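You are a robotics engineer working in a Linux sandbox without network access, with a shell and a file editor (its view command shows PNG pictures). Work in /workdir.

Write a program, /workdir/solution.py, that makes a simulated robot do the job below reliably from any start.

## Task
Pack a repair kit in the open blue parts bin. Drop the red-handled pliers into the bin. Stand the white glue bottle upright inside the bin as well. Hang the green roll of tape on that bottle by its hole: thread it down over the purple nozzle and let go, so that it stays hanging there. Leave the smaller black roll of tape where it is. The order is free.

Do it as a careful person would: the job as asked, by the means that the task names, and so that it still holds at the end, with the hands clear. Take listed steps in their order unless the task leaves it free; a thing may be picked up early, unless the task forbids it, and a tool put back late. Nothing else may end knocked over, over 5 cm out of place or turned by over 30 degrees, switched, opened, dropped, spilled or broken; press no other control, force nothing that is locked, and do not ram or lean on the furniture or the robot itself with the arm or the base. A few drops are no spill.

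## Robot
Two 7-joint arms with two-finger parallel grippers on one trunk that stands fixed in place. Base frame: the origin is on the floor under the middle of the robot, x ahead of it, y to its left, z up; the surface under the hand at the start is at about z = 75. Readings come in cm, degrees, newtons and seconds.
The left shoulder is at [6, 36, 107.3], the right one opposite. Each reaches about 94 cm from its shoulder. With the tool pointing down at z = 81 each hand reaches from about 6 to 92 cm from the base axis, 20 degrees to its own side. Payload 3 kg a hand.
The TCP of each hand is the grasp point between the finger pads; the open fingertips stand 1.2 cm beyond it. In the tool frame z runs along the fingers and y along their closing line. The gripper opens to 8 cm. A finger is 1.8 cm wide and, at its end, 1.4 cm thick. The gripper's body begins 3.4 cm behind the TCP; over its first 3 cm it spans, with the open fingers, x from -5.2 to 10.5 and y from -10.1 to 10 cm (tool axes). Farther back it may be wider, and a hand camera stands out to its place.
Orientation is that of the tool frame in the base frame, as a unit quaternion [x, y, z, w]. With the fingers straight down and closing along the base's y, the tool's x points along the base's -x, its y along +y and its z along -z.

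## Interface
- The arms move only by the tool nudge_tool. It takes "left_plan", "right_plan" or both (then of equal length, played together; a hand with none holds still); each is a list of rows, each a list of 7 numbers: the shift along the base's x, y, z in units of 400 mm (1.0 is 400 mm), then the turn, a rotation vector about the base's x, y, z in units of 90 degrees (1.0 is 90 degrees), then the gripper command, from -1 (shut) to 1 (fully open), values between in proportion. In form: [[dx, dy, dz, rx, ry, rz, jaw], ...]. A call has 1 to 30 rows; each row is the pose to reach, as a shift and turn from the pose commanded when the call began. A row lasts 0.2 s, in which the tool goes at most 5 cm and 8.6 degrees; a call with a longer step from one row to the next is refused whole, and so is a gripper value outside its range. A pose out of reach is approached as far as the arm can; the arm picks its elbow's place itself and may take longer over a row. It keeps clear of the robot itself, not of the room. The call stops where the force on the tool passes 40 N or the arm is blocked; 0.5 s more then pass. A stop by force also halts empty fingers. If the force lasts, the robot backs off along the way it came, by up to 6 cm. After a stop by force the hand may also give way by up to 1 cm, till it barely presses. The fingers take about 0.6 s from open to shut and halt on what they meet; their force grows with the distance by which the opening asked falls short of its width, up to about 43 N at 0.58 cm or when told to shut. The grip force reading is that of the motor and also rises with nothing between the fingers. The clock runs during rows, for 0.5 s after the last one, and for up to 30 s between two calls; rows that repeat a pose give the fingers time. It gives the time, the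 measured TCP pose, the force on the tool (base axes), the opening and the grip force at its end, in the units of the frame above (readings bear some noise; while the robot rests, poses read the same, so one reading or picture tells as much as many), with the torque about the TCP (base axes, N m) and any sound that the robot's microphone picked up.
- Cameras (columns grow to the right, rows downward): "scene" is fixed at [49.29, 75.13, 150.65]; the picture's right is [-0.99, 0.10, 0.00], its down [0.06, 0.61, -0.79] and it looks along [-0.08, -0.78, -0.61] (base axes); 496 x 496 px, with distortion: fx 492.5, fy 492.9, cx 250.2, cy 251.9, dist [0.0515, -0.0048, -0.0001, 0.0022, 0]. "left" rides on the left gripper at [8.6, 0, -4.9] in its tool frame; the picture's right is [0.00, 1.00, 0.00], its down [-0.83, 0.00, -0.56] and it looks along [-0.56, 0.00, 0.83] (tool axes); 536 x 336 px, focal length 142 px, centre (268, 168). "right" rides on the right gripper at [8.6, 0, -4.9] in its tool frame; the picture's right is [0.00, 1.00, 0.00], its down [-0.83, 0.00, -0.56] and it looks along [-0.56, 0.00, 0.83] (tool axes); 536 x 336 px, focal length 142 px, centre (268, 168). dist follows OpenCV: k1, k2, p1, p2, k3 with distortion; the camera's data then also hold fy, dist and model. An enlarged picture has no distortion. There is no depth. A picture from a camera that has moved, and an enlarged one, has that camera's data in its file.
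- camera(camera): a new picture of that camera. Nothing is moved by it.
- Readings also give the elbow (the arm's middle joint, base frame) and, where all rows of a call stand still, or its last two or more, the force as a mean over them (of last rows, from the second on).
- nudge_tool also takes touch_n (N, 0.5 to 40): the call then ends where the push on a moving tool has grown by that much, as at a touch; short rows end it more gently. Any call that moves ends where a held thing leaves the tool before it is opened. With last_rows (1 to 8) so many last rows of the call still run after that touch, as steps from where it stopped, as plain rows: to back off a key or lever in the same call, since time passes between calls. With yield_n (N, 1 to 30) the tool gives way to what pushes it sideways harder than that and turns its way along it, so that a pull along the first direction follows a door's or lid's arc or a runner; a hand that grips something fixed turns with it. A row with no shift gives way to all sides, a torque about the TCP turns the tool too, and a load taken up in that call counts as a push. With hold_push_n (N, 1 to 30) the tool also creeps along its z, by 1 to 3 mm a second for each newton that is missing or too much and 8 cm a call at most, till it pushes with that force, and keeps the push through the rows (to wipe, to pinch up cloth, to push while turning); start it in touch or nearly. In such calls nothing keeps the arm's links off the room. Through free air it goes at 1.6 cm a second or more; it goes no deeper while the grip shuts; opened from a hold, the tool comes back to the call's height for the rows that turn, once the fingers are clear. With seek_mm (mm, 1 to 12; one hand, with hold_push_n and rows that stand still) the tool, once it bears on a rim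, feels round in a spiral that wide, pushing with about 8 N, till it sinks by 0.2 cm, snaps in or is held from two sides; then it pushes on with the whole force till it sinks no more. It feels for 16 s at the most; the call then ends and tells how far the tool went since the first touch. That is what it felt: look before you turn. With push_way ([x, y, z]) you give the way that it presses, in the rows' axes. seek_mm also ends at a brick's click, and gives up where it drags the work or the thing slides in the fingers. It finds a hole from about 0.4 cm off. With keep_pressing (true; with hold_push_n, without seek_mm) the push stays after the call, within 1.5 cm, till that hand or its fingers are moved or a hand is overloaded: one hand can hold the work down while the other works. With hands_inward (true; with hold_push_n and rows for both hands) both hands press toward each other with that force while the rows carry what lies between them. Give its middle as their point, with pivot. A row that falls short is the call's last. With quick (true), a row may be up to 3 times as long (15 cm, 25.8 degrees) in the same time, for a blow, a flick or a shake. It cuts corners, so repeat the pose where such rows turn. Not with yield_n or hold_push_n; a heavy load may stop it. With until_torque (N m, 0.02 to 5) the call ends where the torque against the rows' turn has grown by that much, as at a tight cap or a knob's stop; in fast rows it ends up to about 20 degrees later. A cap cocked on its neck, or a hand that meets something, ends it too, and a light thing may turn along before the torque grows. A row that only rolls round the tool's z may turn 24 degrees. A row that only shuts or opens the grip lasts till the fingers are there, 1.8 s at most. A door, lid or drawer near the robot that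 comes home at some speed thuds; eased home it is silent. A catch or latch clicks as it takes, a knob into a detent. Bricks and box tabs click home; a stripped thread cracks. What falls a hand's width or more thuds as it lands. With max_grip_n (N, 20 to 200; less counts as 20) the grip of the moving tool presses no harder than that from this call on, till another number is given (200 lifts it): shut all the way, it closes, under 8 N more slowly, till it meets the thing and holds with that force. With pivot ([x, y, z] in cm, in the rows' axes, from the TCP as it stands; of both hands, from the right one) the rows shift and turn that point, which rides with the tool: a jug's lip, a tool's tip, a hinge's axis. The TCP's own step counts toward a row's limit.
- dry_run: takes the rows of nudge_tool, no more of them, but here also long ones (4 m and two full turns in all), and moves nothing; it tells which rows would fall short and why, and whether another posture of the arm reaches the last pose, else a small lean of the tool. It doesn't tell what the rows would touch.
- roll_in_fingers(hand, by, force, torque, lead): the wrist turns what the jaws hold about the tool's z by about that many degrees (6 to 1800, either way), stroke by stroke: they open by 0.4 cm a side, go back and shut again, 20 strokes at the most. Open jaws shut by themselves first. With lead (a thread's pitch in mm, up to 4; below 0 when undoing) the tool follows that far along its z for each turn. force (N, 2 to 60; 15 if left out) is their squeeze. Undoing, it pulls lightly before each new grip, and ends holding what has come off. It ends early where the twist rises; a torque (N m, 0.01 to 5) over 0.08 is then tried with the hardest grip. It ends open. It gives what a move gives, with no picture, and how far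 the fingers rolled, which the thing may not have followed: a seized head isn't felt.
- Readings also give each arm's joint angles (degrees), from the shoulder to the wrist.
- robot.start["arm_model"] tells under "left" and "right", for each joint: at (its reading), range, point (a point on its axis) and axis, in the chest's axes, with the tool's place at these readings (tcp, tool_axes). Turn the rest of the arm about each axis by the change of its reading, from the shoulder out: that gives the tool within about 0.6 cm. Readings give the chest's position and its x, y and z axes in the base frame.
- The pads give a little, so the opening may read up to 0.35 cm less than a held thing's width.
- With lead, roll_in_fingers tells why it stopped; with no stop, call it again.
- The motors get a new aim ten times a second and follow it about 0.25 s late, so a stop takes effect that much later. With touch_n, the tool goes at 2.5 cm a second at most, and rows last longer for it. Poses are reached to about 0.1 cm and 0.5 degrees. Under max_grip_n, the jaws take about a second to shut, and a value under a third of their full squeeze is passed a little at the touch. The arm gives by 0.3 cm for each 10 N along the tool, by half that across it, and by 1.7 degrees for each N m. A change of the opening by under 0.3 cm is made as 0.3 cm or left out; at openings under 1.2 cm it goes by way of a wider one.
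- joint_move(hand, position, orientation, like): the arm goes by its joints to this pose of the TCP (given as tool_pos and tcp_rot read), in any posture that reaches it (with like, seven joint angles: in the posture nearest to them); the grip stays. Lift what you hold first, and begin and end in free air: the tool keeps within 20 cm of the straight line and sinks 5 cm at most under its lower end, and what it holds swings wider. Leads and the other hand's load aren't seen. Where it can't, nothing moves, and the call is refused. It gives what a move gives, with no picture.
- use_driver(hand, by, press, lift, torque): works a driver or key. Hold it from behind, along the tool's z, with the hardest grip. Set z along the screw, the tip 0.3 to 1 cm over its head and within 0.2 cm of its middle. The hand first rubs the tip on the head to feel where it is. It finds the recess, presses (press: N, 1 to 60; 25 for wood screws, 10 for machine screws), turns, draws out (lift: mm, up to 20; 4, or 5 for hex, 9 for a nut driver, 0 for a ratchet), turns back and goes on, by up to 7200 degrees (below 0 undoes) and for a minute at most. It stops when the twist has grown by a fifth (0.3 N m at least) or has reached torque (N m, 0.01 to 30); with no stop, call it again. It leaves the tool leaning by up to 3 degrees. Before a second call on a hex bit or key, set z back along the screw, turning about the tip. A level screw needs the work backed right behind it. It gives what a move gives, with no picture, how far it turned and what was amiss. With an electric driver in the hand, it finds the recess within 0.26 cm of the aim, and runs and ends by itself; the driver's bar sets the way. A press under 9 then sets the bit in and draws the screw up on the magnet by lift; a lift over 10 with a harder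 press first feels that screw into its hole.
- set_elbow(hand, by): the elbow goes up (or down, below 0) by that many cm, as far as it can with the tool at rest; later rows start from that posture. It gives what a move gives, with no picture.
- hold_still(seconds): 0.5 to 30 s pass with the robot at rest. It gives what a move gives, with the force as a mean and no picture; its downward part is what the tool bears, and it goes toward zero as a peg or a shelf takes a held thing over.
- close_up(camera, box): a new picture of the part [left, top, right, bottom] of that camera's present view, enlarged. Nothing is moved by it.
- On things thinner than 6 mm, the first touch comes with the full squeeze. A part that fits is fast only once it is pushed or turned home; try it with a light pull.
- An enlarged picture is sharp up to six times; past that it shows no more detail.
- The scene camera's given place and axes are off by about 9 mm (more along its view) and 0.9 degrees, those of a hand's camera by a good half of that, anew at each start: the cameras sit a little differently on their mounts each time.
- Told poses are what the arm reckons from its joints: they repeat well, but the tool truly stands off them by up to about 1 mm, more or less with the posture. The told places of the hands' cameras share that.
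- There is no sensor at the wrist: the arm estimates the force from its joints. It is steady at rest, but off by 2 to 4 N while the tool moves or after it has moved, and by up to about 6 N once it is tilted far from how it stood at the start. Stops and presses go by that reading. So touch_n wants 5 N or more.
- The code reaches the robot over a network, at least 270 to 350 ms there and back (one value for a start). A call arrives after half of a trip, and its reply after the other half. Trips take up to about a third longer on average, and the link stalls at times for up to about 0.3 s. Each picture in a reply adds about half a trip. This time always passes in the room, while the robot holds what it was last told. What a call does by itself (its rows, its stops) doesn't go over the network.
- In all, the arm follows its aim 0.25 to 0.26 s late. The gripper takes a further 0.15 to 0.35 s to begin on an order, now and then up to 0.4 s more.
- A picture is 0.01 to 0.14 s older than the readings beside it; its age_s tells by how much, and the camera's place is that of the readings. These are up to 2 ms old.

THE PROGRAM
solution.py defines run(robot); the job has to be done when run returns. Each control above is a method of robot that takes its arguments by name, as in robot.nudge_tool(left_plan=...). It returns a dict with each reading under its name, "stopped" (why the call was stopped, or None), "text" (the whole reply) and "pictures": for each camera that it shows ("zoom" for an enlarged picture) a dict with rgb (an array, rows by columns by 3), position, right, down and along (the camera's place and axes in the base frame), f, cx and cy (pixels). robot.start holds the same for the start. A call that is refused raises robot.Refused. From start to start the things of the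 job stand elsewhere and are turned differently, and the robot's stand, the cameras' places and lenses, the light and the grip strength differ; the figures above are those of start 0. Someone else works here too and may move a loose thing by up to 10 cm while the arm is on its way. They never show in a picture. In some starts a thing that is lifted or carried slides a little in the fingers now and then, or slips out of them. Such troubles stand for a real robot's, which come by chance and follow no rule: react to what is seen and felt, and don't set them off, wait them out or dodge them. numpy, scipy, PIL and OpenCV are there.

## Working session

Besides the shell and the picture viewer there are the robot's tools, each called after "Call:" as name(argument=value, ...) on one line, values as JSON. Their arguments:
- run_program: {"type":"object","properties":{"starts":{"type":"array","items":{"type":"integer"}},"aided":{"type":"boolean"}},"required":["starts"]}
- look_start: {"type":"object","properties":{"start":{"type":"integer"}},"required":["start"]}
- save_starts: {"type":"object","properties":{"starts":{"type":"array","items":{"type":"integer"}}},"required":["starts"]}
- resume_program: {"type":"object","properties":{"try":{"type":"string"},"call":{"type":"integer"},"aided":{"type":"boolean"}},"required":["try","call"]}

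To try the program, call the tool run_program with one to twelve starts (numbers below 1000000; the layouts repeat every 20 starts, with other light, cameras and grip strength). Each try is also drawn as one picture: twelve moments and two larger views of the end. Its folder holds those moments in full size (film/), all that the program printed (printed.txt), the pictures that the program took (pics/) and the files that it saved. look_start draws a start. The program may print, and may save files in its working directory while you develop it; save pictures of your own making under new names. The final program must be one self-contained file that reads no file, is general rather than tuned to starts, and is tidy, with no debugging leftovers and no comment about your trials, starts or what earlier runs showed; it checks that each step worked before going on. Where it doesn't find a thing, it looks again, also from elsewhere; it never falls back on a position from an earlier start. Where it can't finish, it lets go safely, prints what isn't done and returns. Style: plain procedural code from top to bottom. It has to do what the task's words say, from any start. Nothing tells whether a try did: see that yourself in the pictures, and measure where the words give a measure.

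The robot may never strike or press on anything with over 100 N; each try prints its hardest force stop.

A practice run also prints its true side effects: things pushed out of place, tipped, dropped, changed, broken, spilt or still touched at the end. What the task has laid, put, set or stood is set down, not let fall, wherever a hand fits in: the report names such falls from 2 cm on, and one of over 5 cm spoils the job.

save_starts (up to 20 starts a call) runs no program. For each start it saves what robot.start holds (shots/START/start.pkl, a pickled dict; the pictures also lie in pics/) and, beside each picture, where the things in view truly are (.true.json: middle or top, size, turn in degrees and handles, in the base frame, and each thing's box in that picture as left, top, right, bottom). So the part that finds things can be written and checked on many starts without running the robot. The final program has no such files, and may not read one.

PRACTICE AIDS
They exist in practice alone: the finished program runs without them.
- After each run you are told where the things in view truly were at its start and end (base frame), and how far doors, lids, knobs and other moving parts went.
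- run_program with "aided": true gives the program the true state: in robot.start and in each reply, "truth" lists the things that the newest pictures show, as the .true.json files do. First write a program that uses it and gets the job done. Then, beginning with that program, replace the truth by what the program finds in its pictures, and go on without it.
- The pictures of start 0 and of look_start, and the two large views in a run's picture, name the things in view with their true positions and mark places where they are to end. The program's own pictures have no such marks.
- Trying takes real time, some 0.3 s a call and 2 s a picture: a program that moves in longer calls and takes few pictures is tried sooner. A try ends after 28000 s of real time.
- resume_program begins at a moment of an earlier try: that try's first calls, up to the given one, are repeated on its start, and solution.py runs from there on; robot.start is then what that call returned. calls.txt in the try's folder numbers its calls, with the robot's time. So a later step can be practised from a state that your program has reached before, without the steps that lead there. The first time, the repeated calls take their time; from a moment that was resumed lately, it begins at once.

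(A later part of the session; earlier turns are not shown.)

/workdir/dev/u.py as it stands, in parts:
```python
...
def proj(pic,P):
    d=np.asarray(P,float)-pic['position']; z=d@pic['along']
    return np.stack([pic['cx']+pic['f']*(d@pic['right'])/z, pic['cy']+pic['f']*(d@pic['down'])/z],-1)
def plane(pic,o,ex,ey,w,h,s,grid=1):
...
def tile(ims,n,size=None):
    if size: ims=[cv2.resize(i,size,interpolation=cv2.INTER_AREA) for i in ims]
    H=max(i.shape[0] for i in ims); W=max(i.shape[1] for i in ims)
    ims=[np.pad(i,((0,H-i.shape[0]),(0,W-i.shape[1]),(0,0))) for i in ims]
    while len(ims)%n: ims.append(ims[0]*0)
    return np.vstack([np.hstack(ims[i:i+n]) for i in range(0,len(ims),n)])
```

View /tmp/a.png

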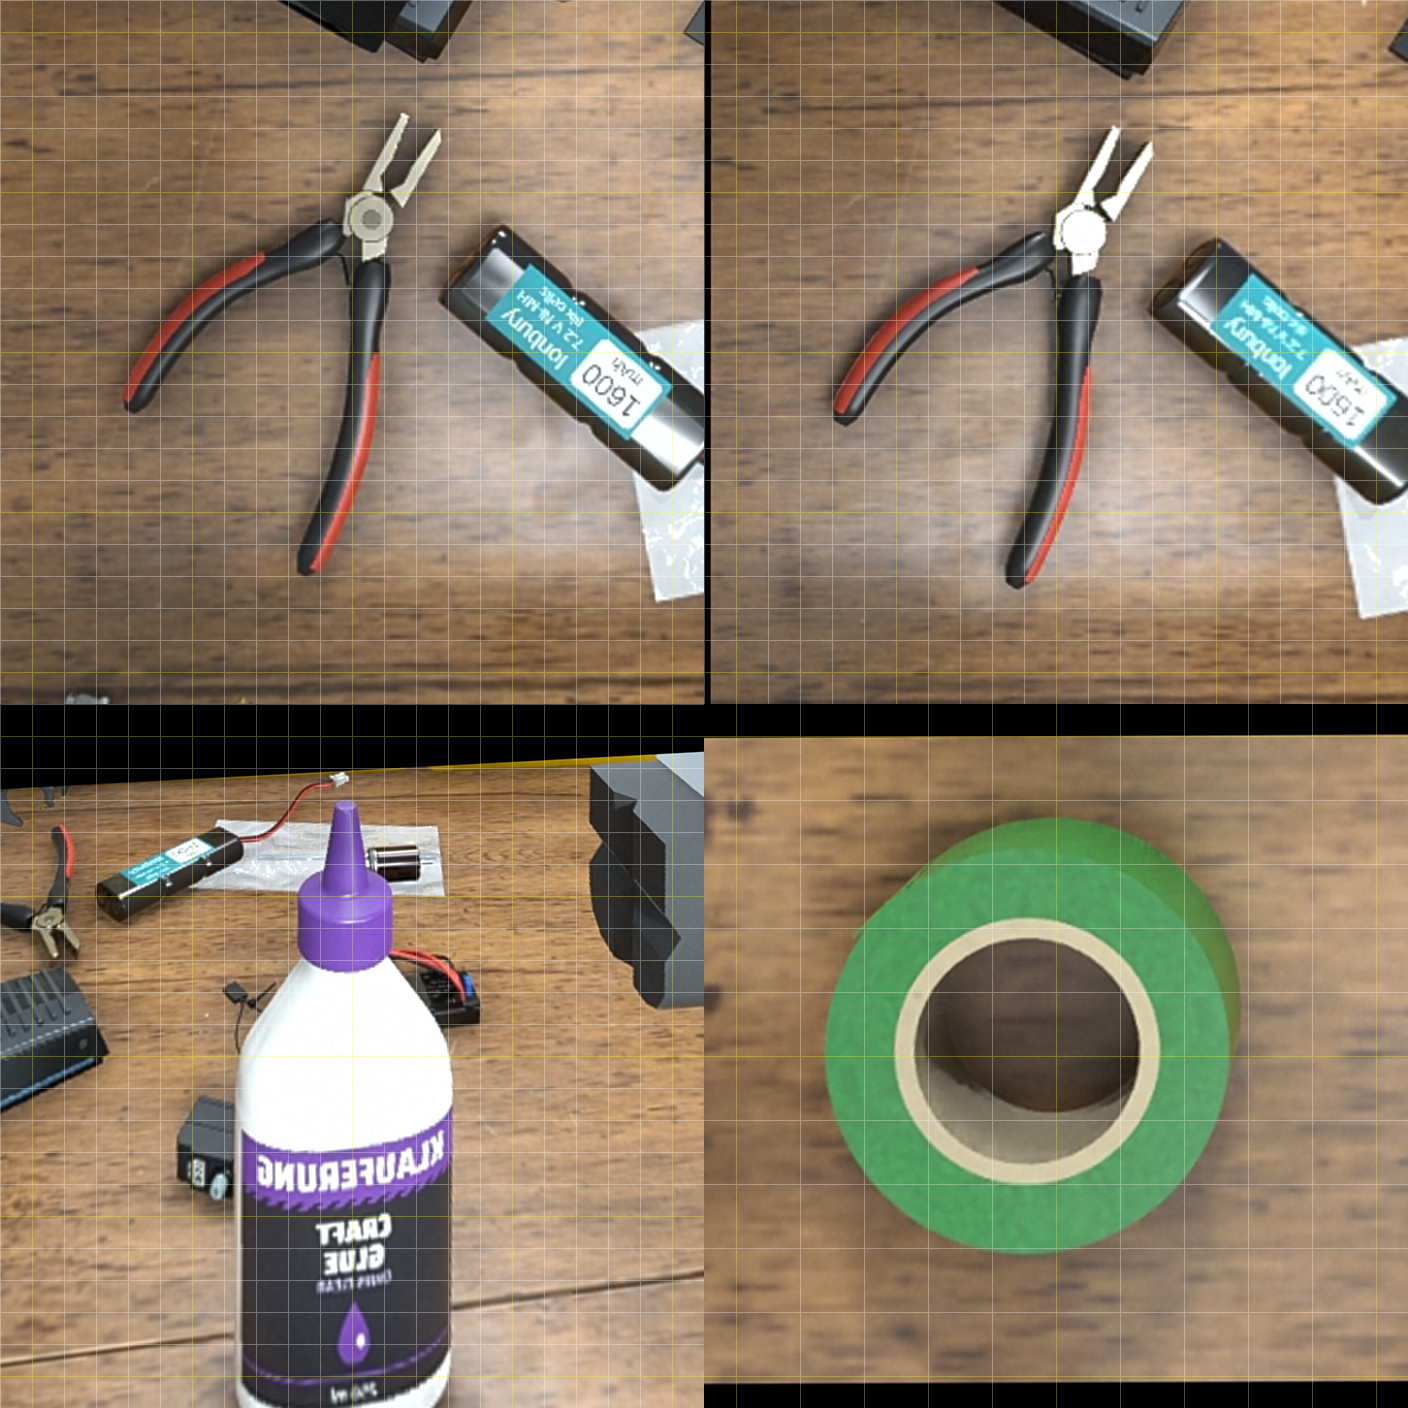

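```bash
cd /workdir; python3 - <<'E'
import pickle,numpy as np
from scipy.spatial.transform import Rotation as Rot
for s in range(20):
    st=pickle.load(open(f'shots/{s}/start.pkl','rb'))
    p=st['pictures']['right']; R=Rot.from_quat(st['right_tcp_rot']).as_matrix()
    print(s,p['f'],p['cx'],p['cy'],p.get('dist'),(R.T@(p['position']-st['right_tool_pos'])).round(2),(R.T@p['along']).round(3),p['rgb'].shape,p['rgb'].mean((0,1)).round(), st['right_gripper_width'])
E
cat > solution.py <<'E'
import numpy as np, pickle, time
from scipy.spatial.transform import Rotation as Rot
def down(yaw, tilt=0, roll=0):
    return Rot.from_euler('z',yaw,degrees=True)*Rot.from_euler('y',-tilt,degrees=True)*Rot.from_euler('x',roll,degrees=True)*Rot.from_quat([0,1,0,0])
def run(robot):
    S={'r':robot.start}
    def go(hand,p,R,jaw=1):
        r=S['r']; p0=np.array(r[hand+'_tool_pos']); R0=Rot.from_quat(r[hand+'_tcp_rot'])
        d=np.array(p)-p0; w=(R*R0.inv()).as_rotvec(degrees=True)
        n=int(max(np.linalg.norm(d)/4,np.linalg.norm(w)/8))+1
        rows=[[*(d*k/n/40),*(w*k/n/90),jaw] for k in range(1,n+1)]
        S['r']=r=robot.nudge_tool(**{hand+'_plan':rows})
        print(r['stopped'],r[hand+'_tool_pos'],r[hand+'_joint angles'])
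    shots=[]
    def snap(cam,Q=None,h=10):
        r=robot.camera(camera=cam); pic=r['pictures'][cam]
        pic['state']={k:v for k,v in S['r'].items() if k!='pictures'}; pic['cam']=cam; pic['zoom']=False
        pic['reply']={k:v for k,v in r.items() if k not in('pictures','truth')}
        shots.append(pic)
        if Q is not None:
            d=np.array(Q)-pic['position']; z=d@pic['along']
            u=pic['cx']+pic['f']*(d@pic['right'])/z; v=pic['cy']+pic['f']*(d@pic['down'])/z
            hh=h*pic['f']/z
            z=robot.close_up(camera=cam,box=[max(0,int(u-hh)),max(0,int(v-hh)),min(535,int(u+hh)),min(335,int(v+hh))])['pictures']['zoom']
            z['state']=pic['state']; z['cam']=cam; z['zoom']=True
            shots.append(z)
    go('left',[35,50,115],down(0))
    T=[65.5,-33,86]
    for p,R in [([47,-32,105],down(0,0)),([47,-32,95],down(0,10)),([50,-50,100],down(45)),([62,-58,100],down(80)),([62,-58,90],down(80,10)),([72,-50,105],down(110)),
                ([75,-33,108],down(90)),([65,-33,112],down(0,-20)),([72,-28,106],down(-90)),([70,-28,106],down(-160)),([70,-12,104],down(-110)),([68,-8,92],down(-95,5)),([58,-8,105],down(-60)),([45,0,108],down(0)),([45,-15,108],down(60))]:
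        go('right',p,R); snap('right',T,13)
    go('right',[60,-5,105],down(0))
    go('left',[60,35,108],down(-90,40))
    snap('left',[55,-5,118],22); snap('scene')
    go('right',[60,-5,105],down(90))
    snap('left',[55,-5,118],22); snap('scene')
    go('right',[60,-5,105],down(-90))
    snap('left',[55,-5,118],22); snap('scene')
    print(shots[0]['reply'])
    pickle.dump((robot.start,shots),open('probe.pkl','wb'))
E
```

```text
0 141.8 268.0 168.0 None [ 8.64  0.02 -4.81] [-0.562 -0.     0.827] (336, 536, 3) [150. 140. 126.] 8.02
1 141.8 268.0 168.0 None [ 8.63 -0.02 -4.83] [-0.562  0.001  0.827] (336, 536, 3) [119. 118. 107.] 8.01
2 141.8 268.0 168.0 None [ 8.64 -0.02 -4.87] [-0.563  0.001  0.826] (336, 536, 3) [153. 151. 142.] 8.0
3 141.8 268.0 168.0 None [ 8.62 -0.03 -4.8 ] [-0.562  0.     0.827] (336, 536, 3) [138. 122. 105.] 7.99
4 141.8 268.0 168.0 None [ 8.64 -0.01 -4.84] [-0.561 -0.001  0.828] (336, 536, 3) [140. 130. 117.] 8.0
5 141.8 268.0 168.0 None [ 8.69  0.   -4.73] [-0.562  0.001  0.828] (336, 536, 3) [162. 151. 136.] 8.01
6 141.8 268.0 168.0 None [ 8.59 -0.02 -4.79] [-0.563  0.     0.827] (336, 536, 3) [143. 125. 107.] 8.0
7 141.8 268.0 168.0 None [ 8.57 -0.01 -4.8 ] [-0.563  0.002  0.827] (336, 536, 3) [153. 136. 117.] 8.0
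8 141.8 268.0 168.0 None [ 8.58 -0.04 -4.84] [-0.563 -0.002  0.826] (336, 536, 3) [134. 129. 120.] 7.99
9 141.8 268.0 168.0 None [ 8.62  0.03 -4.85] [-0.562  0.001  0.827] (336, 536, 3) [138. 130. 120.] 7.99
10 141.8 268.0 168.0 None [ 8.56  0.01 -4.81] [-0.562  0.     0.827] (336, 536, 3) [145. 130. 112.] 8.01
11 141.8 268.0 168.0 None [ 8.6  -0.03 -4.82] [-0.563 -0.     0.826] (336, 536, 3) [151. 140. 119.] 8.0
12 141.8 268.0 168.0 None [ 8.67 -0.01 -4.81] [-0.564  0.003  0.826] (336, 536, 3) [121. 111.  99.] 7.99
13 141.8 268.0 168.0 None [ 8.57  0.03 -4.81] [-0.563 -0.     0.827] (336, 536, 3) [123. 111. 100.] 8.0
14 141.8 268.0 168.0 None [ 8.63 -0.02 -4.82] [-0.562  0.     0.827] (336, 536, 3) [146. 134. 119.] 7.99
15 141.8 268.0 168.0 None [ 8.64  0.03 -4.8 ] [-0.563  0.001  0.827] (336, 536, 3) [161. 146. 133.] 8.01
16 141.8 268.0 168.0 None [ 8.66  0.02 -4.78] [-0.563  0.     0.826] (336, 536, 3) [136. 126. 116.] 7.99
17 141.8 268.0 168.0 None [ 8.6   0.   -4.81] [-0.563 -0.     0.826] (336, 536, 3) [143. 131. 116.] 7.99
18 141.8 268.0 168.0 None [ 8.6  -0.03 -4.79] [-0.562 -0.001  0.827] (336, 536, 3) [126. 131. 129.] 8.0
19 141.8 268.0 168.0 None [ 8.58 -0.04 -4.85] [-0.562  0.002  0.827] (336, 536, 3) [151. 136. 118.] 7.99
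```

Call:
run_program(starts=[0])

```text
start 0: the program ran to its end; ended at 76 s after 59 calls; force stops 0; side effects: none; picture: runs/003_start0/film.png
truly, at the start (base frame, cm): pliers middle [79.9, -31.6, 75.6], turned -90.0 degrees; parts bin top [41.7, 14.8, 75.4], turned 174.0 degrees; glue bottle middle [53.0, -16.9, 83.7], turned -92.0 degrees; insulating tape middle [38.4, -25.8, 75.9], turned -34.0 degrees; steering wheel middle [69.6, -32.5, 90.2], turned to -0.0 degrees (shut 0.0, open 35.0); throttle trigger middle [66.9, -30.6, 87.1], turned to 0.0 degrees (shut 0.0, open 22.0); transmitter middle [65.5, -33.0, 84.6], turned -121.0 degrees; parts bin middle [41.7, 14.8, 81.2], turned 174.0 degrees; insulating tape roll middle [40.5, -33.0, 77.1], turned -90.0 degrees; bind loop middle [62.6, -16.2, 78.3]; steering servo middle [60.3, -20.5, 75.7], turned -68.0 degrees; servo lead middle [62.7, -18.4, 76.1]
truly, at the end (base frame, cm): pliers middle [79.9, -31.6, 75.6], turned -90.0 degrees; parts bin top [41.7, 14.8, 75.4], turned 174.0 degrees; glue bottle middle [53.0, -16.9, 83.7], turned -92.0 degrees; insulating tape middle [38.4, -25.8, 75.9], turned -34.0 degrees; throttle lead middle [64.7, -15.5, 77.5]; speed controller middle [67.5, -10.4, 75.6], turned -93.0 degrees; receiver middle [59.1, -16.7, 75.7], turned -78.0 degrees; servo lead middle [62.7, -18.4, 76.1]; throttle trigger middle [66.9, -30.6, 87.1], turned to 0.0 degrees (shut 0.0, open 22.0); charge current dial middle [76.9, 36.8, 80.6], turned to -0.0 degrees (shut -60.0, open 60.0); steering wheel middle [69.6, -32.5, 90.2], turned to -0.0 degrees (shut 0.0, open 35.0); charger start key middle [76.9, 32.3, 80.0], slid to -0.0 (shut 0.0, open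 0.2); controller battery socket middle [69.7, -15.6, 75.4], turned -35.0 degrees; steering servo middle [60.3, -20.5, 75.7], turned -68.0 degrees; green pack plug middle [58.8, 28.0, 75.3], turned 4.0 degrees; gold pack plug middle [64.3, 28.0, 75.3], turned 4.0 degrees
truly, parts that move: steering wheel turns from 0 (shut) to 35 (open) degrees: -0 at the start, -0 to -0 on the way, -0 at the end; throttle trigger turns from 0 (shut) to 22 (open) degrees: 0 at the start, 0 to 0 on the way, 0 at the end; steering rate knob turns from -120 (shut) to 120 (open) degrees: -0 at the start, -0 to -0 on the way, -0 at the end; steering trim knob turns from -120 (shut) to 120 (open) degrees: -0 at the start, -0 to -0 on the way, -0 at the end; brake knob turns from -120 (shut) to 120 (open) degrees: -0 at the start, -0 to -0 on the way, -0 at the end; throttle rate knob turns from -120 (shut) to 120 (open) degrees: -0 at the start, -0 to -0 on the way, -0 at the end; throttle trim knob turns from -120 (shut) to 120 (open) degrees: -0 at the start, -0 to -0 on the way, -0 at the end; bind button slides from 0 (shut) to 2 (open) mm: -0 at the start, -0 to -0 on the way, -0 at the end
None [34.91, 50.01, 114.97] [20.2, -54.5, -33.3, 144.4, -26.3, 85.6, 1.4]
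None [46.98, -32.0, 105.0] [0.2, -22.2, 5.2, 145.1, 2.3, 57.2, 3.7]
None [46.99, -31.94, 94.98] [-0.3, -15.5, 6.7, 159.2, 1.1, 26.1, 5.4]
None [49.96, -50.11, 100.03] [-2.8, -9.5, -15.0, 140.3, -3.0, 49.1, -60.6]
None [62.09, -57.95, 99.96] [-5.9, 13.9, -16.4, 111.9, 4.9, 54.8, -104.7]
None [61.94, -57.9, 90.08] [-12.2, 23.2, -11.7, 113.6, 19.4, 47.4, -117.0]
None [72.06, -50.07, 104.95] [-5.4, 23.9, -7.9, 89.1, 3.3, 67.6, -123.5]
None [74.97, -33.02, 108.02] [6.7, 25.6, -5.3, 81.8, 2.1, 72.5, -88.5]
None [64.93, -32.99, 112.02] [17.6, 20.6, -18.7, 82.1, 6.3, 98.1, -1.3]
None [72.09, -27.99, 105.95] [29.7, 23.4, -27.3, 91.1, 11.2, 68.2, 90.2]
None [70.29, -28.11, 106.03] [60.8, 86.6, -111.5, 90.5, 86.4, 111.4, 118.7]
None [69.94, -12.0, 103.92] [71.4, 80.9, -103.3, 82.8, 82.2, 104.0, 96.4]
None [68.08, -7.88, 92.02] [78.5, 82.0, -89.3, 87.3, 77.0, 89.4, 86.3]
None [57.9, -8.01, 104.97] [96.9, 70.9, -101.3, 105.8, 68.5, 95.0, 48.4]
None [45.11, -0.01, 108.05] [121.0, 66.3, -107.0, 115.5, 61.3, 93.9, 0.6]
None [45.0, -14.98, 107.95] [127.7, 56.0, -115.5, 133.1, 49.1, 83.1, -71.1]
None [59.97, -5.0, 104.98] [93.9, 61.5, -93.0, 98.6, 61.2, 88.8, -4.4]
None [59.97, 35.0, 108.07] [90.3, -58.3, -83.5, 119.0, -20.2, 64.5, -74.1]
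None [60.07, -4.94, 105.02] [94.0, 50.0, -85.3, 99.7, 50.6, 80.3, -90.6]
None [59.86, -4.88, 104.95] [-34.4, 51.4, 86.5, 99.8, -52.1, 81.3, -208.8]
{'stopped': None, 'text': 'taken', 'taken': ''}
```

```bash
cd /workdir; python3 - <<'E'
import sys; sys.path.insert(0,'dev')
from u import *
from scipy.spatial.transform import Rotation as Rot
st,s=pickle.load(open('runs/003_start0/probe.pkl','rb'))
for p in s:
    if p['cam']=='right' and not p['zoom']:
        R=Rot.from_quat(p['state']['right_tcp_rot']).as_matrix()
        print((R.T@(p['position']-p['state']['right_tool_pos'])).round(2),(R.T@p['along']).round(4),(R.T@p['right']).round(4))
z=[p['rgb'][:,:,::-1] for p in s if p['cam']=='right' and p['zoom']]
cv2.imwrite('/tmp/a.png',tile([i[:,80:456] for i in z],5,(300,268)))
z=[p['rgb'][:,:,::-1] for p in s if p['cam']=='left' and p['zoom']]+[p['rgb'][:336,:,::-1] for p in s if p['cam']=='scene']
cv2.imwrite('/tmp/b.png',tile(z,3))
E
```

```text
[ 8.62  0.05 -4.8 ] [-5.635e-01 -3.000e-04  8.262e-01] [-0.e+00  1.e+00  3.e-04]
[ 8.65  0.03 -4.81] [-5.631e-01  4.000e-04  8.263e-01] [-5.e-04  1.e+00 -8.e-04]
[ 8.56  0.06 -4.82] [-5.620e-01  3.000e-04  8.271e-01] [8.e-04 1.e+00 1.e-04]
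[ 8.6   0.04 -4.78] [-5.625e-01 -2.000e-04  8.269e-01] [-8.e-04  1.e+00 -4.e-04]
[ 8.63  0.01 -4.8 ] [-5.608e-01 -1.000e-04  8.280e-01] [-0.0017  1.     -0.001 ]
[ 8.58 -0.01 -4.84] [-5.613e-01  2.000e-04  8.276e-01] [1.3e-03 1.0e+00 7.0e-04]
[ 8.57 -0.01 -4.77] [-5.651e-01 -6.000e-04  8.250e-01] [0.0026 1.     0.0025]
[ 8.55  0.02 -4.78] [-5.627e-01 -5.000e-04  8.266e-01] [0.0017 1.     0.0018]
[ 8.59 -0.09 -4.83] [-0.5609  0.0032  0.8279] [ 4.8e-03  1.0e+00 -6.0e-04]
[ 8.6  -0.05 -4.8 ] [-0.5629  0.0017  0.8266] [ 8.0000e-04  1.0001e+00 -1.4000e-03]
[ 8.61 -0.01 -4.82] [-5.622e-01 -3.000e-04  8.270e-01] [-1.8e-03  1.0e+00 -9.0e-04]
[ 8.62 -0.01 -4.82] [-5.626e-01 -3.000e-04  8.267e-01] [-3.0000e-04  1.0001e+00  1.0000e-04]
[ 8.59  0.05 -4.81] [-5.628e-01 -4.000e-04  8.266e-01] [-1.1e-03  1.0e+00 -3.0e-04]
[ 8.58  0.06 -4.83] [-5.582e-01 -4.000e-04  8.297e-01] [-0.0022  1.     -0.001 ]
[ 8.61  0.13 -4.83] [-0.5607 -0.0042  0.828 ] [-0.0057  1.      0.0011]
```

View /tmp/a.png

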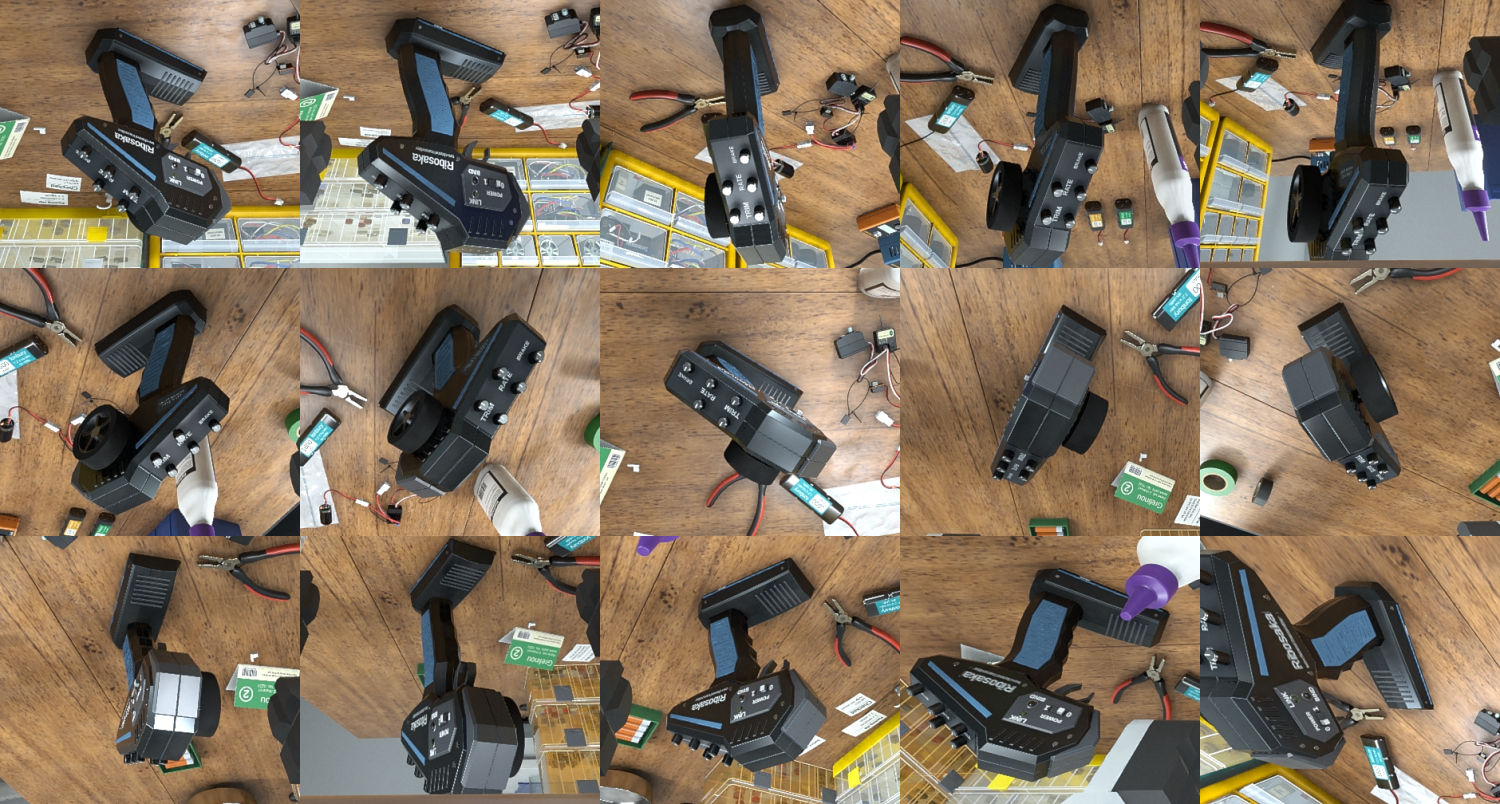

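View /tmp/b.png

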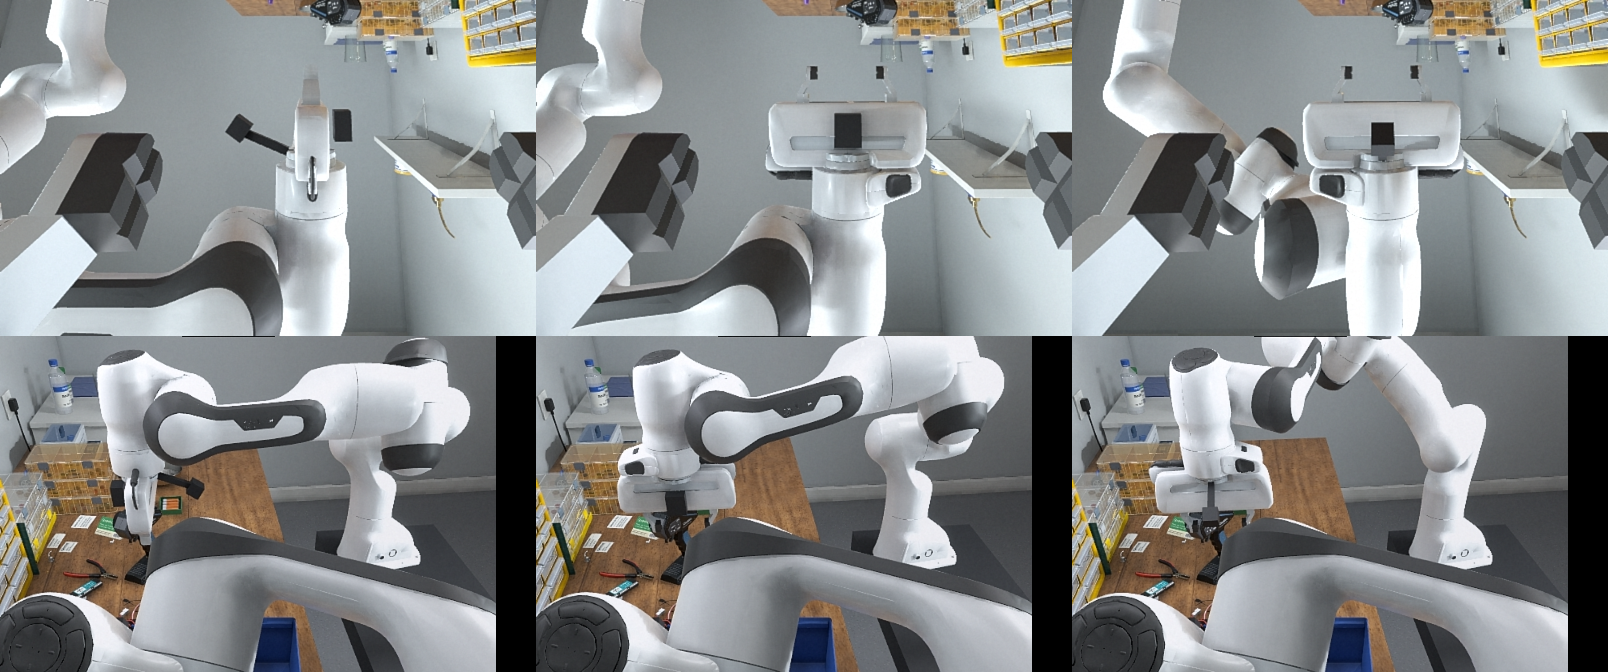

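```bash
cd /workdir; cat > dev/cal0.py <<'E'
import sys; sys.path.insert(0,'dev')
from u import *
from scipy.spatial.transform import Rotation as Rot
from scipy.optimize import least_squares
import time
def axes(p): return np.stack([p['right'],p['down'],p['along']],1)
def feats(pic,s=5,half=32):
    c=pic['position']; 
    o=np.array([c[0],c[1],75.])+np.array([pic['along'][0],pic['along'][1],0])*12
    im=plane(pic,o,[0,1,0],[1,0,0],2*half,2*half,s,0)
    g=cv2.cvtColor(im,cv2.COLOR_BGR2GRAY)
    k,d=cv2.SIFT_create(1500,contrastThreshold=0.015).detectAndCompute(g,None)
    xy=(np.array([a.pt for a in k])+.5)/s-half
    P=o+np.stack([xy[:,1],xy[:,0],0*xy[:,0]],1)
    ray=(P-c)@axes(pic); ray/=np.linalg.norm(ray,axis=1)[:,None]
    return P,ray,d
def calib(pics,freez=True):
    F=[feats(p) for p in pics]; M=[]
    for i in range(len(F)):
        for j in range(i):
            m=cv2.BFMatcher().knnMatch(F[i][2],F[j][2],k=2)
            for a,b in m:
                if a.distance<.75*b.distance and np.linalg.norm(F[i][0][a.queryIdx]-F[j][0][a.trainIdx])<3:
                    M.append((i,j,*F[i][1][a.queryIdx],*F[j][1][a.trainIdx]))
    M=np.array(M); I=M[:,0].astype(int); J=M[:,1].astype(int)
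    A=np.array([axes(p) for p in pics]); C=np.array([p['position'] for p in pics])
    def hit(x,i,r):
        d=np.einsum('nij,nj->ni',A[i],Rot.from_rotvec(x[3:6],degrees=True).apply(r)); c=C[i]+A[i]@x[:3]
        return (c+d*((75+x[6]*freez-c[:,2])/d[:,2])[:,None])[:,:2]
    f=lambda x:np.r_[(hit(x,I,M[:,2:5])-hit(x,J,M[:,5:8])).ravel(),x*.05]
    x=np.zeros(7)
    for sc in (.3,.07): x=least_squares(f,x,loss='cauchy',f_scale=sc).x
    e=np.linalg.norm(f(x)[:-7].reshape(-1,2),axis=1)
    return x,len(M),np.median(e)
def fix(p,x):
    A=axes(p); B=A@Rot.from_rotvec(x[3:6],degrees=True).as_matrix()
    return dict(p,position=p['position']+A@x[:3],right=B[:,0],down=B[:,1],along=B[:,2])
if __name__=='__main__':
    st,s=pickle.load(open('runs/003_start0/probe.pkl','rb'))
    W=[p for p in s if p['cam']=='right' and not p['zoom']]
    np.set_printoptions(precision=3,suppress=True)
    for sub in (W,W[:7],W[7:],W[::2],W[1::2],W[0:8:2]):
        t=time.time(); print(calib(sub),calib(sub,False)[0],time.time()-t)
E
python3 dev/cal0.py
python3 - <<'E'
import sys; sys.path.insert(0,'/workdir/dev')
from u import *
st,s=pickle.load(open('/workdir/runs/003_start0/probe.pkl','rb'))
z=[p for p in s if p['cam']=='left' and p['zoom']]
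cv2.imwrite('/tmp/a.png',tile([plane(p,[60,-5,120],[1,0,0],[0,0,-1],40,40,18) for p in z[:2]],2))
E
```

```text
(array([ 0.231,  0.161,  0.655,  0.477,  0.154,  0.272, -0.103]), 5662, np.float64(0.07433542362772227)) [0.227 0.255 0.577 0.532 0.159 0.27  0.   ] 4.517981767654419
(array([ 0.224,  0.226,  0.581,  0.49 ,  0.176,  0.257, -0.017]), 1660, np.float64(0.06599462112508864)) [0.224 0.241 0.569 0.497 0.177 0.257 0.   ] 1.232816219329834
(array([ 0.264,  0.129,  0.718,  0.476,  0.096,  0.301, -0.168]), 1706, np.float64(0.08037710718312138)) [0.244 0.23  0.569 0.505 0.145 0.248 0.   ] 1.6234848499298096
(array([ 0.235,  0.177,  0.63 ,  0.471,  0.143,  0.285, -0.071]), 1381, np.float64(0.07479703615981285)) [0.232 0.222 0.57  0.478 0.146 0.288 0.   ] 1.5951707363128662
(array([ 0.207,  0.186,  0.651,  0.505,  0.185,  0.244, -0.088]), 924, np.float64(0.07227797912674414)) [0.201 0.283 0.588 0.582 0.191 0.225 0.   ] 1.178466558456421
(array([ 0.212,  0.23 ,  0.608,  0.481,  0.183,  0.26 , -0.025]), 319, np.float64(0.06409471305281854)) [0.208 0.245 0.585 0.483 0.186 0.258 0.   ] 0.48941993713378906
```

View /tmp/a.png

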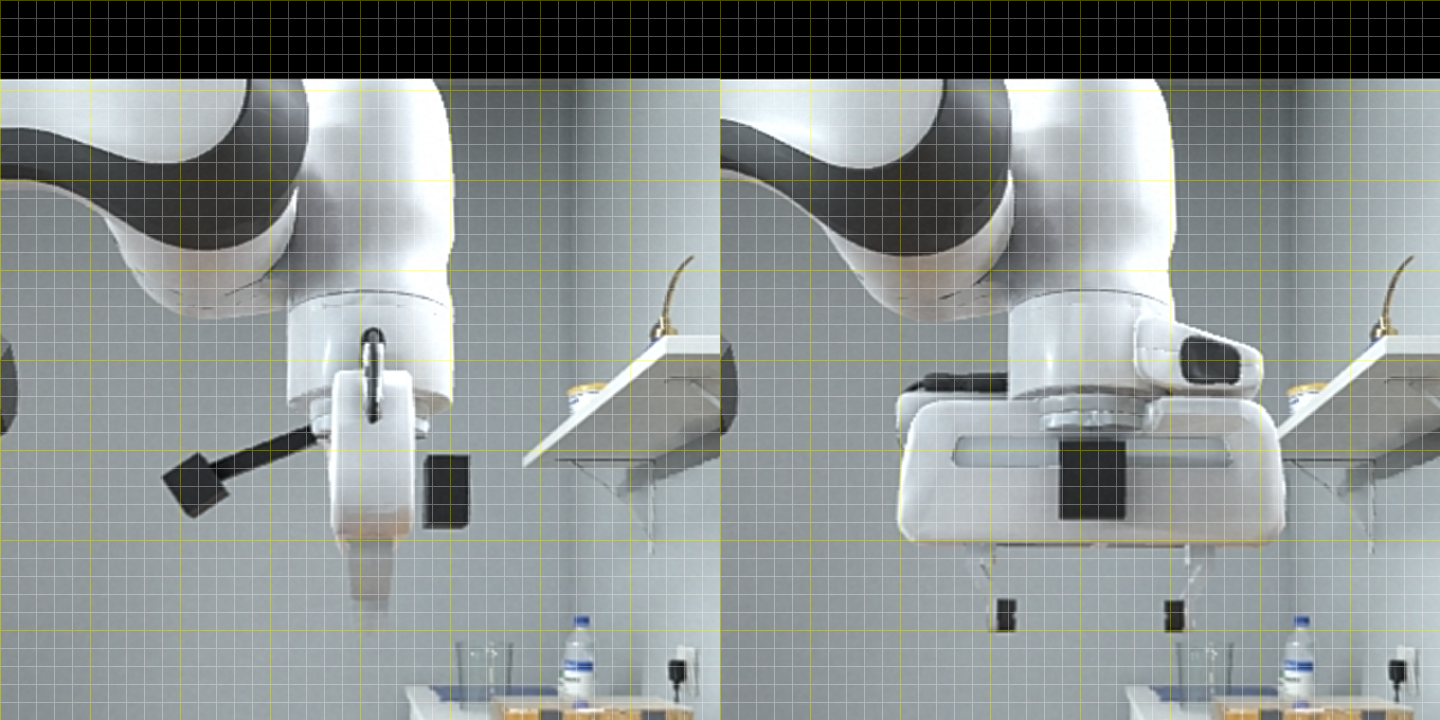

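```bash
cd /workdir; cat > dev/carve0.py <<'E'
import sys; sys.path.insert(0,'dev')
from cal0 import *
st,s=pickle.load(open('runs/003_start0/probe.pkl','rb'))
x=np.array([0.227,0.245,0.577,0.5,0.165,0.265])
Z=[fix(p,x) for p in s if p['cam']=='right' and p['zoom']]
W=[fix(p,x) for p in s if p['cam']=='right' and not p['zoom']]
def wood(rgb):
    h=cv2.cvtColor(cv2.GaussianBlur(rgb,(0,0),.8),cv2.COLOR_RGB2HSV).astype(int)
    m=((h[...,0]>=5)&(h[...,0]<=22)&(h[...,1]>60)&(h[...,2]>60)).astype(np.uint8)
    return cv2.erode(m,np.ones((3,3)))
g=np.stack(np.meshgrid(np.arange(54,78,.5),np.arange(-46,-20,.5),np.arange(75.5,100,.5),indexing='ij'),-1)
P=g.reshape(-1,3); free=np.zeros(len(P),int)
for p in Z:
    m=wood(p['rgb']); uv=np.floor(proj(p,P)).astype(int); ok=(uv[:,0]>=0)&(uv[:,0]<536)&(uv[:,1]>=0)&(uv[:,1]<336)&((P-p['position'])@p['along']>1)
    free[ok]+=m[uv[ok,1],uv[ok,0]]
occ=(free==0).reshape(g.shape[:3])
from scipy import ndimage
lab,n=ndimage.label(occ); occ=lab==np.argmax(np.bincount(lab[lab>0]))
np.save('dev/tx.npy',g[occ])
H=np.where(occ,g[...,2],0).max(2)
print('    '+' '.join('%3d'%y for y in g[0,::2,0,1]))
for i in range(0,H.shape[0],2): print('%3d '%g[i,0,0,0]+' '.join('%3d'%round(v) if v else '  .' for v in H[i,::2]))
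E
python3 dev/carve0.py
```

```text
    -46 -45 -44 -43 -42 -41 -40 -39 -38 -37 -36 -35 -34 -33 -32 -31 -30 -29 -28 -27 -26 -25 -24 -23 -22 -21
 54   .   .   .   .   .   .   .   .   .   .   .   .   .   .   .   .   .   .   .   .   .   .   .   .   .   .
 55   .   .   .   .   .   .   .   .   .   .   .   .   .   .   .   .   .   .   .   .   .   .   .   .   .   .
 56   .   .   .   .   .   .   .   .   .   .   .   .   .   .   .   .   .   .   .   .   .   .   .   .   .   .
 57   .   .   .   .   .   .   .   .   .   .   .   .   .   .   .   .   .   .   .   .   .   .   .   .   .   .
 58   .   .   .   .   .   .   .   .   .   .   .   .   .   .   .   .   .   .   .   .   .   .   .   .   .   .
 59   .   .   .   .   .   .   .   .   .   .   .   .   .   .   .   .   .   .   .   .   .   .   .   .   .   .
 60   .   .   .   .   .   .   .   .   .  76   .   .   .   .   .   .   .   .   .   .   .   .   .   .   .   .
 61   .   .   .   .   .   .   .  76  90  90  77  76   .   .   .   .   .   .   .   .   .   .   .   .   .   .
 62   .   .   .   .   .   .   .  90  91  91  92  90  78  76   .   .   .   .   .   .   .   .   .   .   .   .
 63   .   .   .   .   .   .  76  90  91  92  92  92  91  90  81  76   .   .   .   .   .   .   .   .   .   .
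 64   .   .   .   .   .   .  76  89  91  92  92  92  93  93  92  90  80   .   .   .   .   .   .   .   .   .
 65   .   .   .   .   .   .   .  76  80  92  92  92  94  94  94  94  94  77  76   .   .   .   .   .   .   .
 66   .   .   .   .   .   .   .   .  76  86  90  93  93  94  94  94  94  94  93  76   .   .   .   .   .   .
 67   .   .   .   .   .   .   .   .   .   .  88  90  92  94  94  94  94  94  94  93   .   .   .   .   .   .
 68   .   .   .   .   .   .   .   .   .   .   .  76  92  91  94  94  94  94  94  93  92   .   .   .   .   .
 69   .   .   .   .   .   .   .   .   .   .   .  91  92  92  92  93  94  94  93  92  92   .   .   .   .   .
 70   .   .   .   .   .   .   .   .   .   .   .   .   .  92  92  92  92  93  92  92   .   .   .   .   .   .
 71   .   .   .   .   .   .   .   .   .   .   .   .   .   .  92  92   .   .   .   .   .   .   .   .   .   .
 72   .   .   .   .   .   .   .   .   .   .   .   .   .   .   .   .   .   .   .   .   .   .   .   .   .   .
 73   .   .   .   .   .   .   .   .   .   .   .   .   .   .   .   .   .   .   .   .   .   .   .   .   .   .
 74   .   .   .   .   .   .   .   .   .   .   .   .   .   .   .   .   .   .   .   .   .   .   .   .   .   .
 75   .   .   .   .   .   .   .   .   .   .   .   .   .   .   .   .   .   .   .   .   .   .   .   .   .   .
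 76   .   .   .   .   .   .   .   .   .   .   .   .   .   .   .   .   .   .   .   .   .   .   .   .   .   .
 77   .   .   .   .   .   .   .   .   .   .   .   .   .   .   .   .   .   .   .   .   .   .   .   .   .   .
```

```bash
cd /workdir; cat > dev/kin0.py <<'E'
import sys; sys.path.insert(0,'dev')
from u import *
from scipy.spatial.transform import Rotation as Rot
from scipy.spatial import cKDTree
st=pickle.load(open('shots/0/start.pkl','rb'))
m=st['arm_model']['right']; AT=np.array(m['at']); PT=np.array(m['point'])+st['chest position']; AX=np.array(m['axis']); AX/=np.linalg.norm(AX,axis=1)[:,None]
TCP=np.array(m['tcp'])+st['chest position']; R0=np.array(m['tool_axes']).T; LIM=np.array(m['range'])
def fk(q):
    R=np.eye(3); t=np.zeros(3); pts=[];ax=[]
    Rs=Rot.from_rotvec(AX*np.radians(q-AT)[:,None]).as_matrix()
    for i in range(7):
        pts.append(R@PT[i]+t); ax.append(R@AX[i])
        t=t+R@(PT[i]-Rs[i]@PT[i]); R=R@Rs[i]
    return R@TCP+t,R@R0,np.array(pts),np.array(ax)
def ik(p,R,q):
    q=q.copy()
    for k in range(60):
        a,B,pts,ax=fk(q); e=np.r_[p-a,30*Rot.from_matrix(R@B.T).as_rotvec()]
        if np.linalg.norm(e)<.03: break
        J=np.vstack([np.cross(ax,a-pts).T,30*ax.T])
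        e*=min(1,8/np.linalg.norm(e))
        q+=np.degrees(J.T@np.linalg.solve(J@J.T+2*np.eye(6),e)); q=np.clip(q,LIM[:,0]+3,LIM[:,1]-3); q[3]=max(q[3],33)
    return q,np.linalg.norm(e)
def seg(a,b,r,n): return [(*(np.array(a)+(np.array(b)-a)*k/(n-1)),r) for k in range(n)]
HAND=np.array(sum([seg((0,-8.1,z),(0,8.1,z),2.3,9) for z in(-5.6,-7.5,-9.5)],[])+seg((-3.6,0,-5.8),(-3.6,0,-7.8),2.2,2)+[(8.7,0,-5.2,2.1)]+seg((7,0,-6.5),(2,0,-9),1,4)+seg((0,0,-14),(0,0,-24),4.7,6)+seg((0,-4,-12.8),(0,-7,-12.8),2.6,3))
def spheres(q):
    a,R,pts,ax=fk(q); w=pts[5]; s=ax[5]; f=ax[4]
    arm=seg(w-0*s,w+8*s,5.2,5)+seg(w,pts[6]+10.7*-R[:,2],4.8,3)+seg(w+9*s-5*f,w+7*s-16*f,4,4)+seg(w-20*f,w-38*f,6.2,5)
    return np.vstack([np.c_[a+HAND[:,:3]@R.T,HAND[:,3]],arm])
def down(yaw,pitch=0,roll=0):
    return (Rot.from_euler('z',yaw,degrees=True)*Rot.from_euler('y',-pitch,degrees=True)*Rot.from_euler('x',roll,degrees=True)*Rot.from_quat([0,1,0,0])).as_matrix()
if __name__=='__main__':
    print(fk(np.array([2.2, 55.6, 4.0, 34.1, -2.5, 100.3, 4.5]))[0], fk(AT)[3].round(2))
    tx=np.load('dev/tx.npy')
    G={'pivot':(75.9,-31.3,-30),'neck':(76.9,-31.9,-30),'h1root':(78.3,-31.3,-3),'h1mid':(81,-31.5,-5),'h2root':(76.9,-33.2,-68),'h2a':(77.7,-35,-58),'h2mid':(79,-36.7,-45)}
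    for sh in [(0,0),(5,0),(5,10),(-5,10)]:
        S=np.array([*sh,0]); tree=cKDTree(tx+S); print('shift',sh)
        for n,(x,y,yaw) in G.items():
            for flip in (0,180):
                out=[]
                for pitch in (-20,-10,0,10,20,30,40):
                    yy=(yaw+flip+180)%360-180
                    R=down(yy,pitch*(1 if flip==0 else -1))
                    q,e=ik(np.array([x,y,76.4])+S,R,np.array([0,40,0,80,0,60,-yy*1.]))
                    sp=spheres(q); d=tree.query(sp[:,:3])[0]-sp[:,3]
                    out.append('%5.1f%s'%(d.min(),'h' if d.argmin()<len(HAND) else 'a') if e<.1 else '   -  ')
                print('  %7s %3d'%(n,flip),*out)
E
python3 dev/kin0.py
```

```text
[ 80.01238626 -31.04670243 104.92630987] [[ 0.    0.    1.  ]
 [ 0.    1.    0.  ]
 [-0.45  0.    0.89]
 [-0.07  1.   -0.04]
 [ 0.96  0.06 -0.28]
 [-0.06  1.   -0.  ]
 [-0.   -0.   -1.  ]]
shift (0, 0)
    pivot   0   1.4h  -0.3a  -1.6a  -3.0a  -4.0h  -4.5h  -3.8h
    pivot 180   1.7a  -0.3a  -1.6a  -3.0a  -4.0h  -4.5h  -3.8h
     neck   0   2.0h  -0.1a  -1.6a  -3.3a  -3.4a  -4.6h  -4.3h
     neck 180   2.5a  -0.1a  -1.6a  -3.3a  -3.4a  -4.6h  -4.3h
   h1root   0   2.0h   0.6a  -1.6a  -3.5a  -4.1a  -4.5a  -4.5a
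   h1root 180   3.7a   0.6a  -1.6a  -3.5a  -4.1a  -4.5a  -4.5a
    h1mid   0    -     2.4a  -1.0a  -3.5a  -4.9a  -4.7a  -4.7a
    h1mid 180    -     2.4a  -1.0a  -3.5a  -5.0a  -4.7a  -4.7a
   h2root   0   1.3a  -0.6a  -1.6a  -2.8a  -3.4a  -3.5a  -2.9a
   h2root 180   1.3a  -0.6a  -1.6a  -2.8a  -3.4a  -3.5a  -2.9a
      h2a   0   2.6a   0.2a  -1.6a  -3.4a  -4.1a  -4.3a  -4.4a
      h2a 180   2.6a   0.2a  -1.6a  -3.4a  -4.1a  -4.3a  -4.4a
    h2mid   0   3.4h   1.3a  -1.5a  -3.9a  -4.8a  -5.0a  -4.9a
    h2mid 180   4.4a   1.4a  -1.5a  -3.9a  -4.8a  -5.0a  -4.9a
shift (5, 0)
    pivot   0    -    -0.3a  -1.6a  -3.1a  -4.0h  -4.5h  -3.8h
    pivot 180    -    -0.4a  -1.6a  -3.1a  -4.0h  -4.5h  -3.8h
     neck   0    -    -0.1a  -1.6a  -3.2a  -3.5a  -4.6h  -4.3h
     neck 180    -    -0.1a  -1.6a  -3.2a  -3.5a  -4.6h  -4.3h
   h1root   0    -      -    -1.6a  -3.5a  -4.0a  -4.5a  -4.5a
   h1root 180    -      -    -1.6a  -3.5a  -4.0a  -4.5a  -4.5a
    h1mid   0    -      -      -    -3.5a  -5.0a  -4.8a  -4.7a
    h1mid 180    -      -      -    -3.5a  -5.0a  -4.8a  -4.7a
   h2root   0   1.1a  -0.6a  -1.6a  -2.8a  -3.4a  -3.4a  -2.4a
   h2root 180   1.1a  -0.6a  -1.6a  -2.8a  -3.4a  -3.4a  -2.4a
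      h2a   0    -     0.1a  -1.6a  -3.4a  -4.3a  -4.4a  -4.6a
      h2a 180    -     0.1a  -1.6a  -3.4a  -4.3a  -4.5a  -4.6a
    h2mid   0    -      -    -1.5a  -3.9a  -4.9a  -5.0a  -4.6a
    h2mid 180    -      -    -1.5a  -3.9a  -4.9a  -5.0a  -4.6a
shift (5, 10)
    pivot   0    -    -0.4a  -1.6a  -3.0a  -4.0h  -4.5h  -3.8h
    pivot 180    -    -0.4a  -1.6a  -3.0a  -4.0h  -4.5h  -3.8h
     neck   0    -    -0.1a  -1.6a  -3.2a  -3.7a  -4.6h  -4.3h
     neck 180    -      -    -1.6a  -3.2a  -3.7a  -4.6h  -4.3h
   h1root   0    -      -    -1.6a  -3.6a  -4.7a  -4.6a  -4.5a
   h1root 180    -      -    -1.6a  -3.5a  -4.7a  -4.6a  -4.5a
    h1mid   0    -      -      -    -3.7a  -5.1a  -5.0a  -4.6a
    h1mid 180    -      -      -    -3.7a  -5.1a  -5.0a  -4.6a
   h2root   0   1.0a  -0.6a  -1.6a  -2.7a  -3.3a  -3.5a  -2.7a
   h2root 180   1.0a  -0.6a  -1.6a  -2.7a  -3.3a  -3.5a  -2.7a
      h2a   0    -    -0.0a  -1.6a  -3.3a  -4.0a  -4.3a  -4.5a
      h2a 180    -    -0.0a  -1.6a  -3.3a  -4.0a  -4.3a  -4.5a
    h2mid   0    -      -    -1.6a  -3.9a  -5.1a  -4.9a  -4.9a
    h2mid 180    -      -    -1.6a  -3.9a  -5.1a  -4.9a  -4.9a
shift (-5, 10)
    pivot   0   1.4h  -0.4a  -1.6a  -3.0a  -4.0h  -4.5h  -3.8h
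    pivot 180   1.7a  -0.4a  -1.6a  -3.0a  -4.0h  -4.5h  -3.8h
     neck   0   2.0h  -0.1a  -1.6a  -3.2a  -3.8a  -4.6h  -4.3h
     neck 180   2.3a  -0.1a  -1.6a  -3.2a  -3.8a  -4.6h  -4.3h
   h1root   0   2.0h   0.4a  -1.6a  -3.6a  -5.0a  -4.6a  -4.5a
   h1root 180   3.4a   0.4a  -1.6a  -3.6a  -5.0a  -4.6a  -4.5a
    h1mid   0   3.5h   2.1a  -1.3a  -3.7a  -5.0a  -5.0a  -4.5a
    h1mid 180   5.6a   2.1a  -1.3a  -3.7a  -5.0a  -5.0a  -4.5a
   h2root   0   1.1a  -0.6a  -1.6a  -2.7a  -3.1a  -3.4a  -3.2a
   h2root 180   1.1a  -0.6a  -1.6a  -2.7a  -3.2a  -3.4a  -3.2a
      h2a   0   2.5a  -0.0a  -1.6a  -3.2a  -4.1a  -4.5a  -4.4a
      h2a 180   2.5a  -0.0a  -1.6a  -3.2a  -4.1a  -4.5a  -4.4a
    h2mid   0   3.4h   1.0a  -1.6a  -3.8a  -4.9a  -5.1a  -4.8a
    h2mid 180   4.1a   1.0a  -1.6a  -3.8a  -4.9a  -5.1a  -4.8a
```

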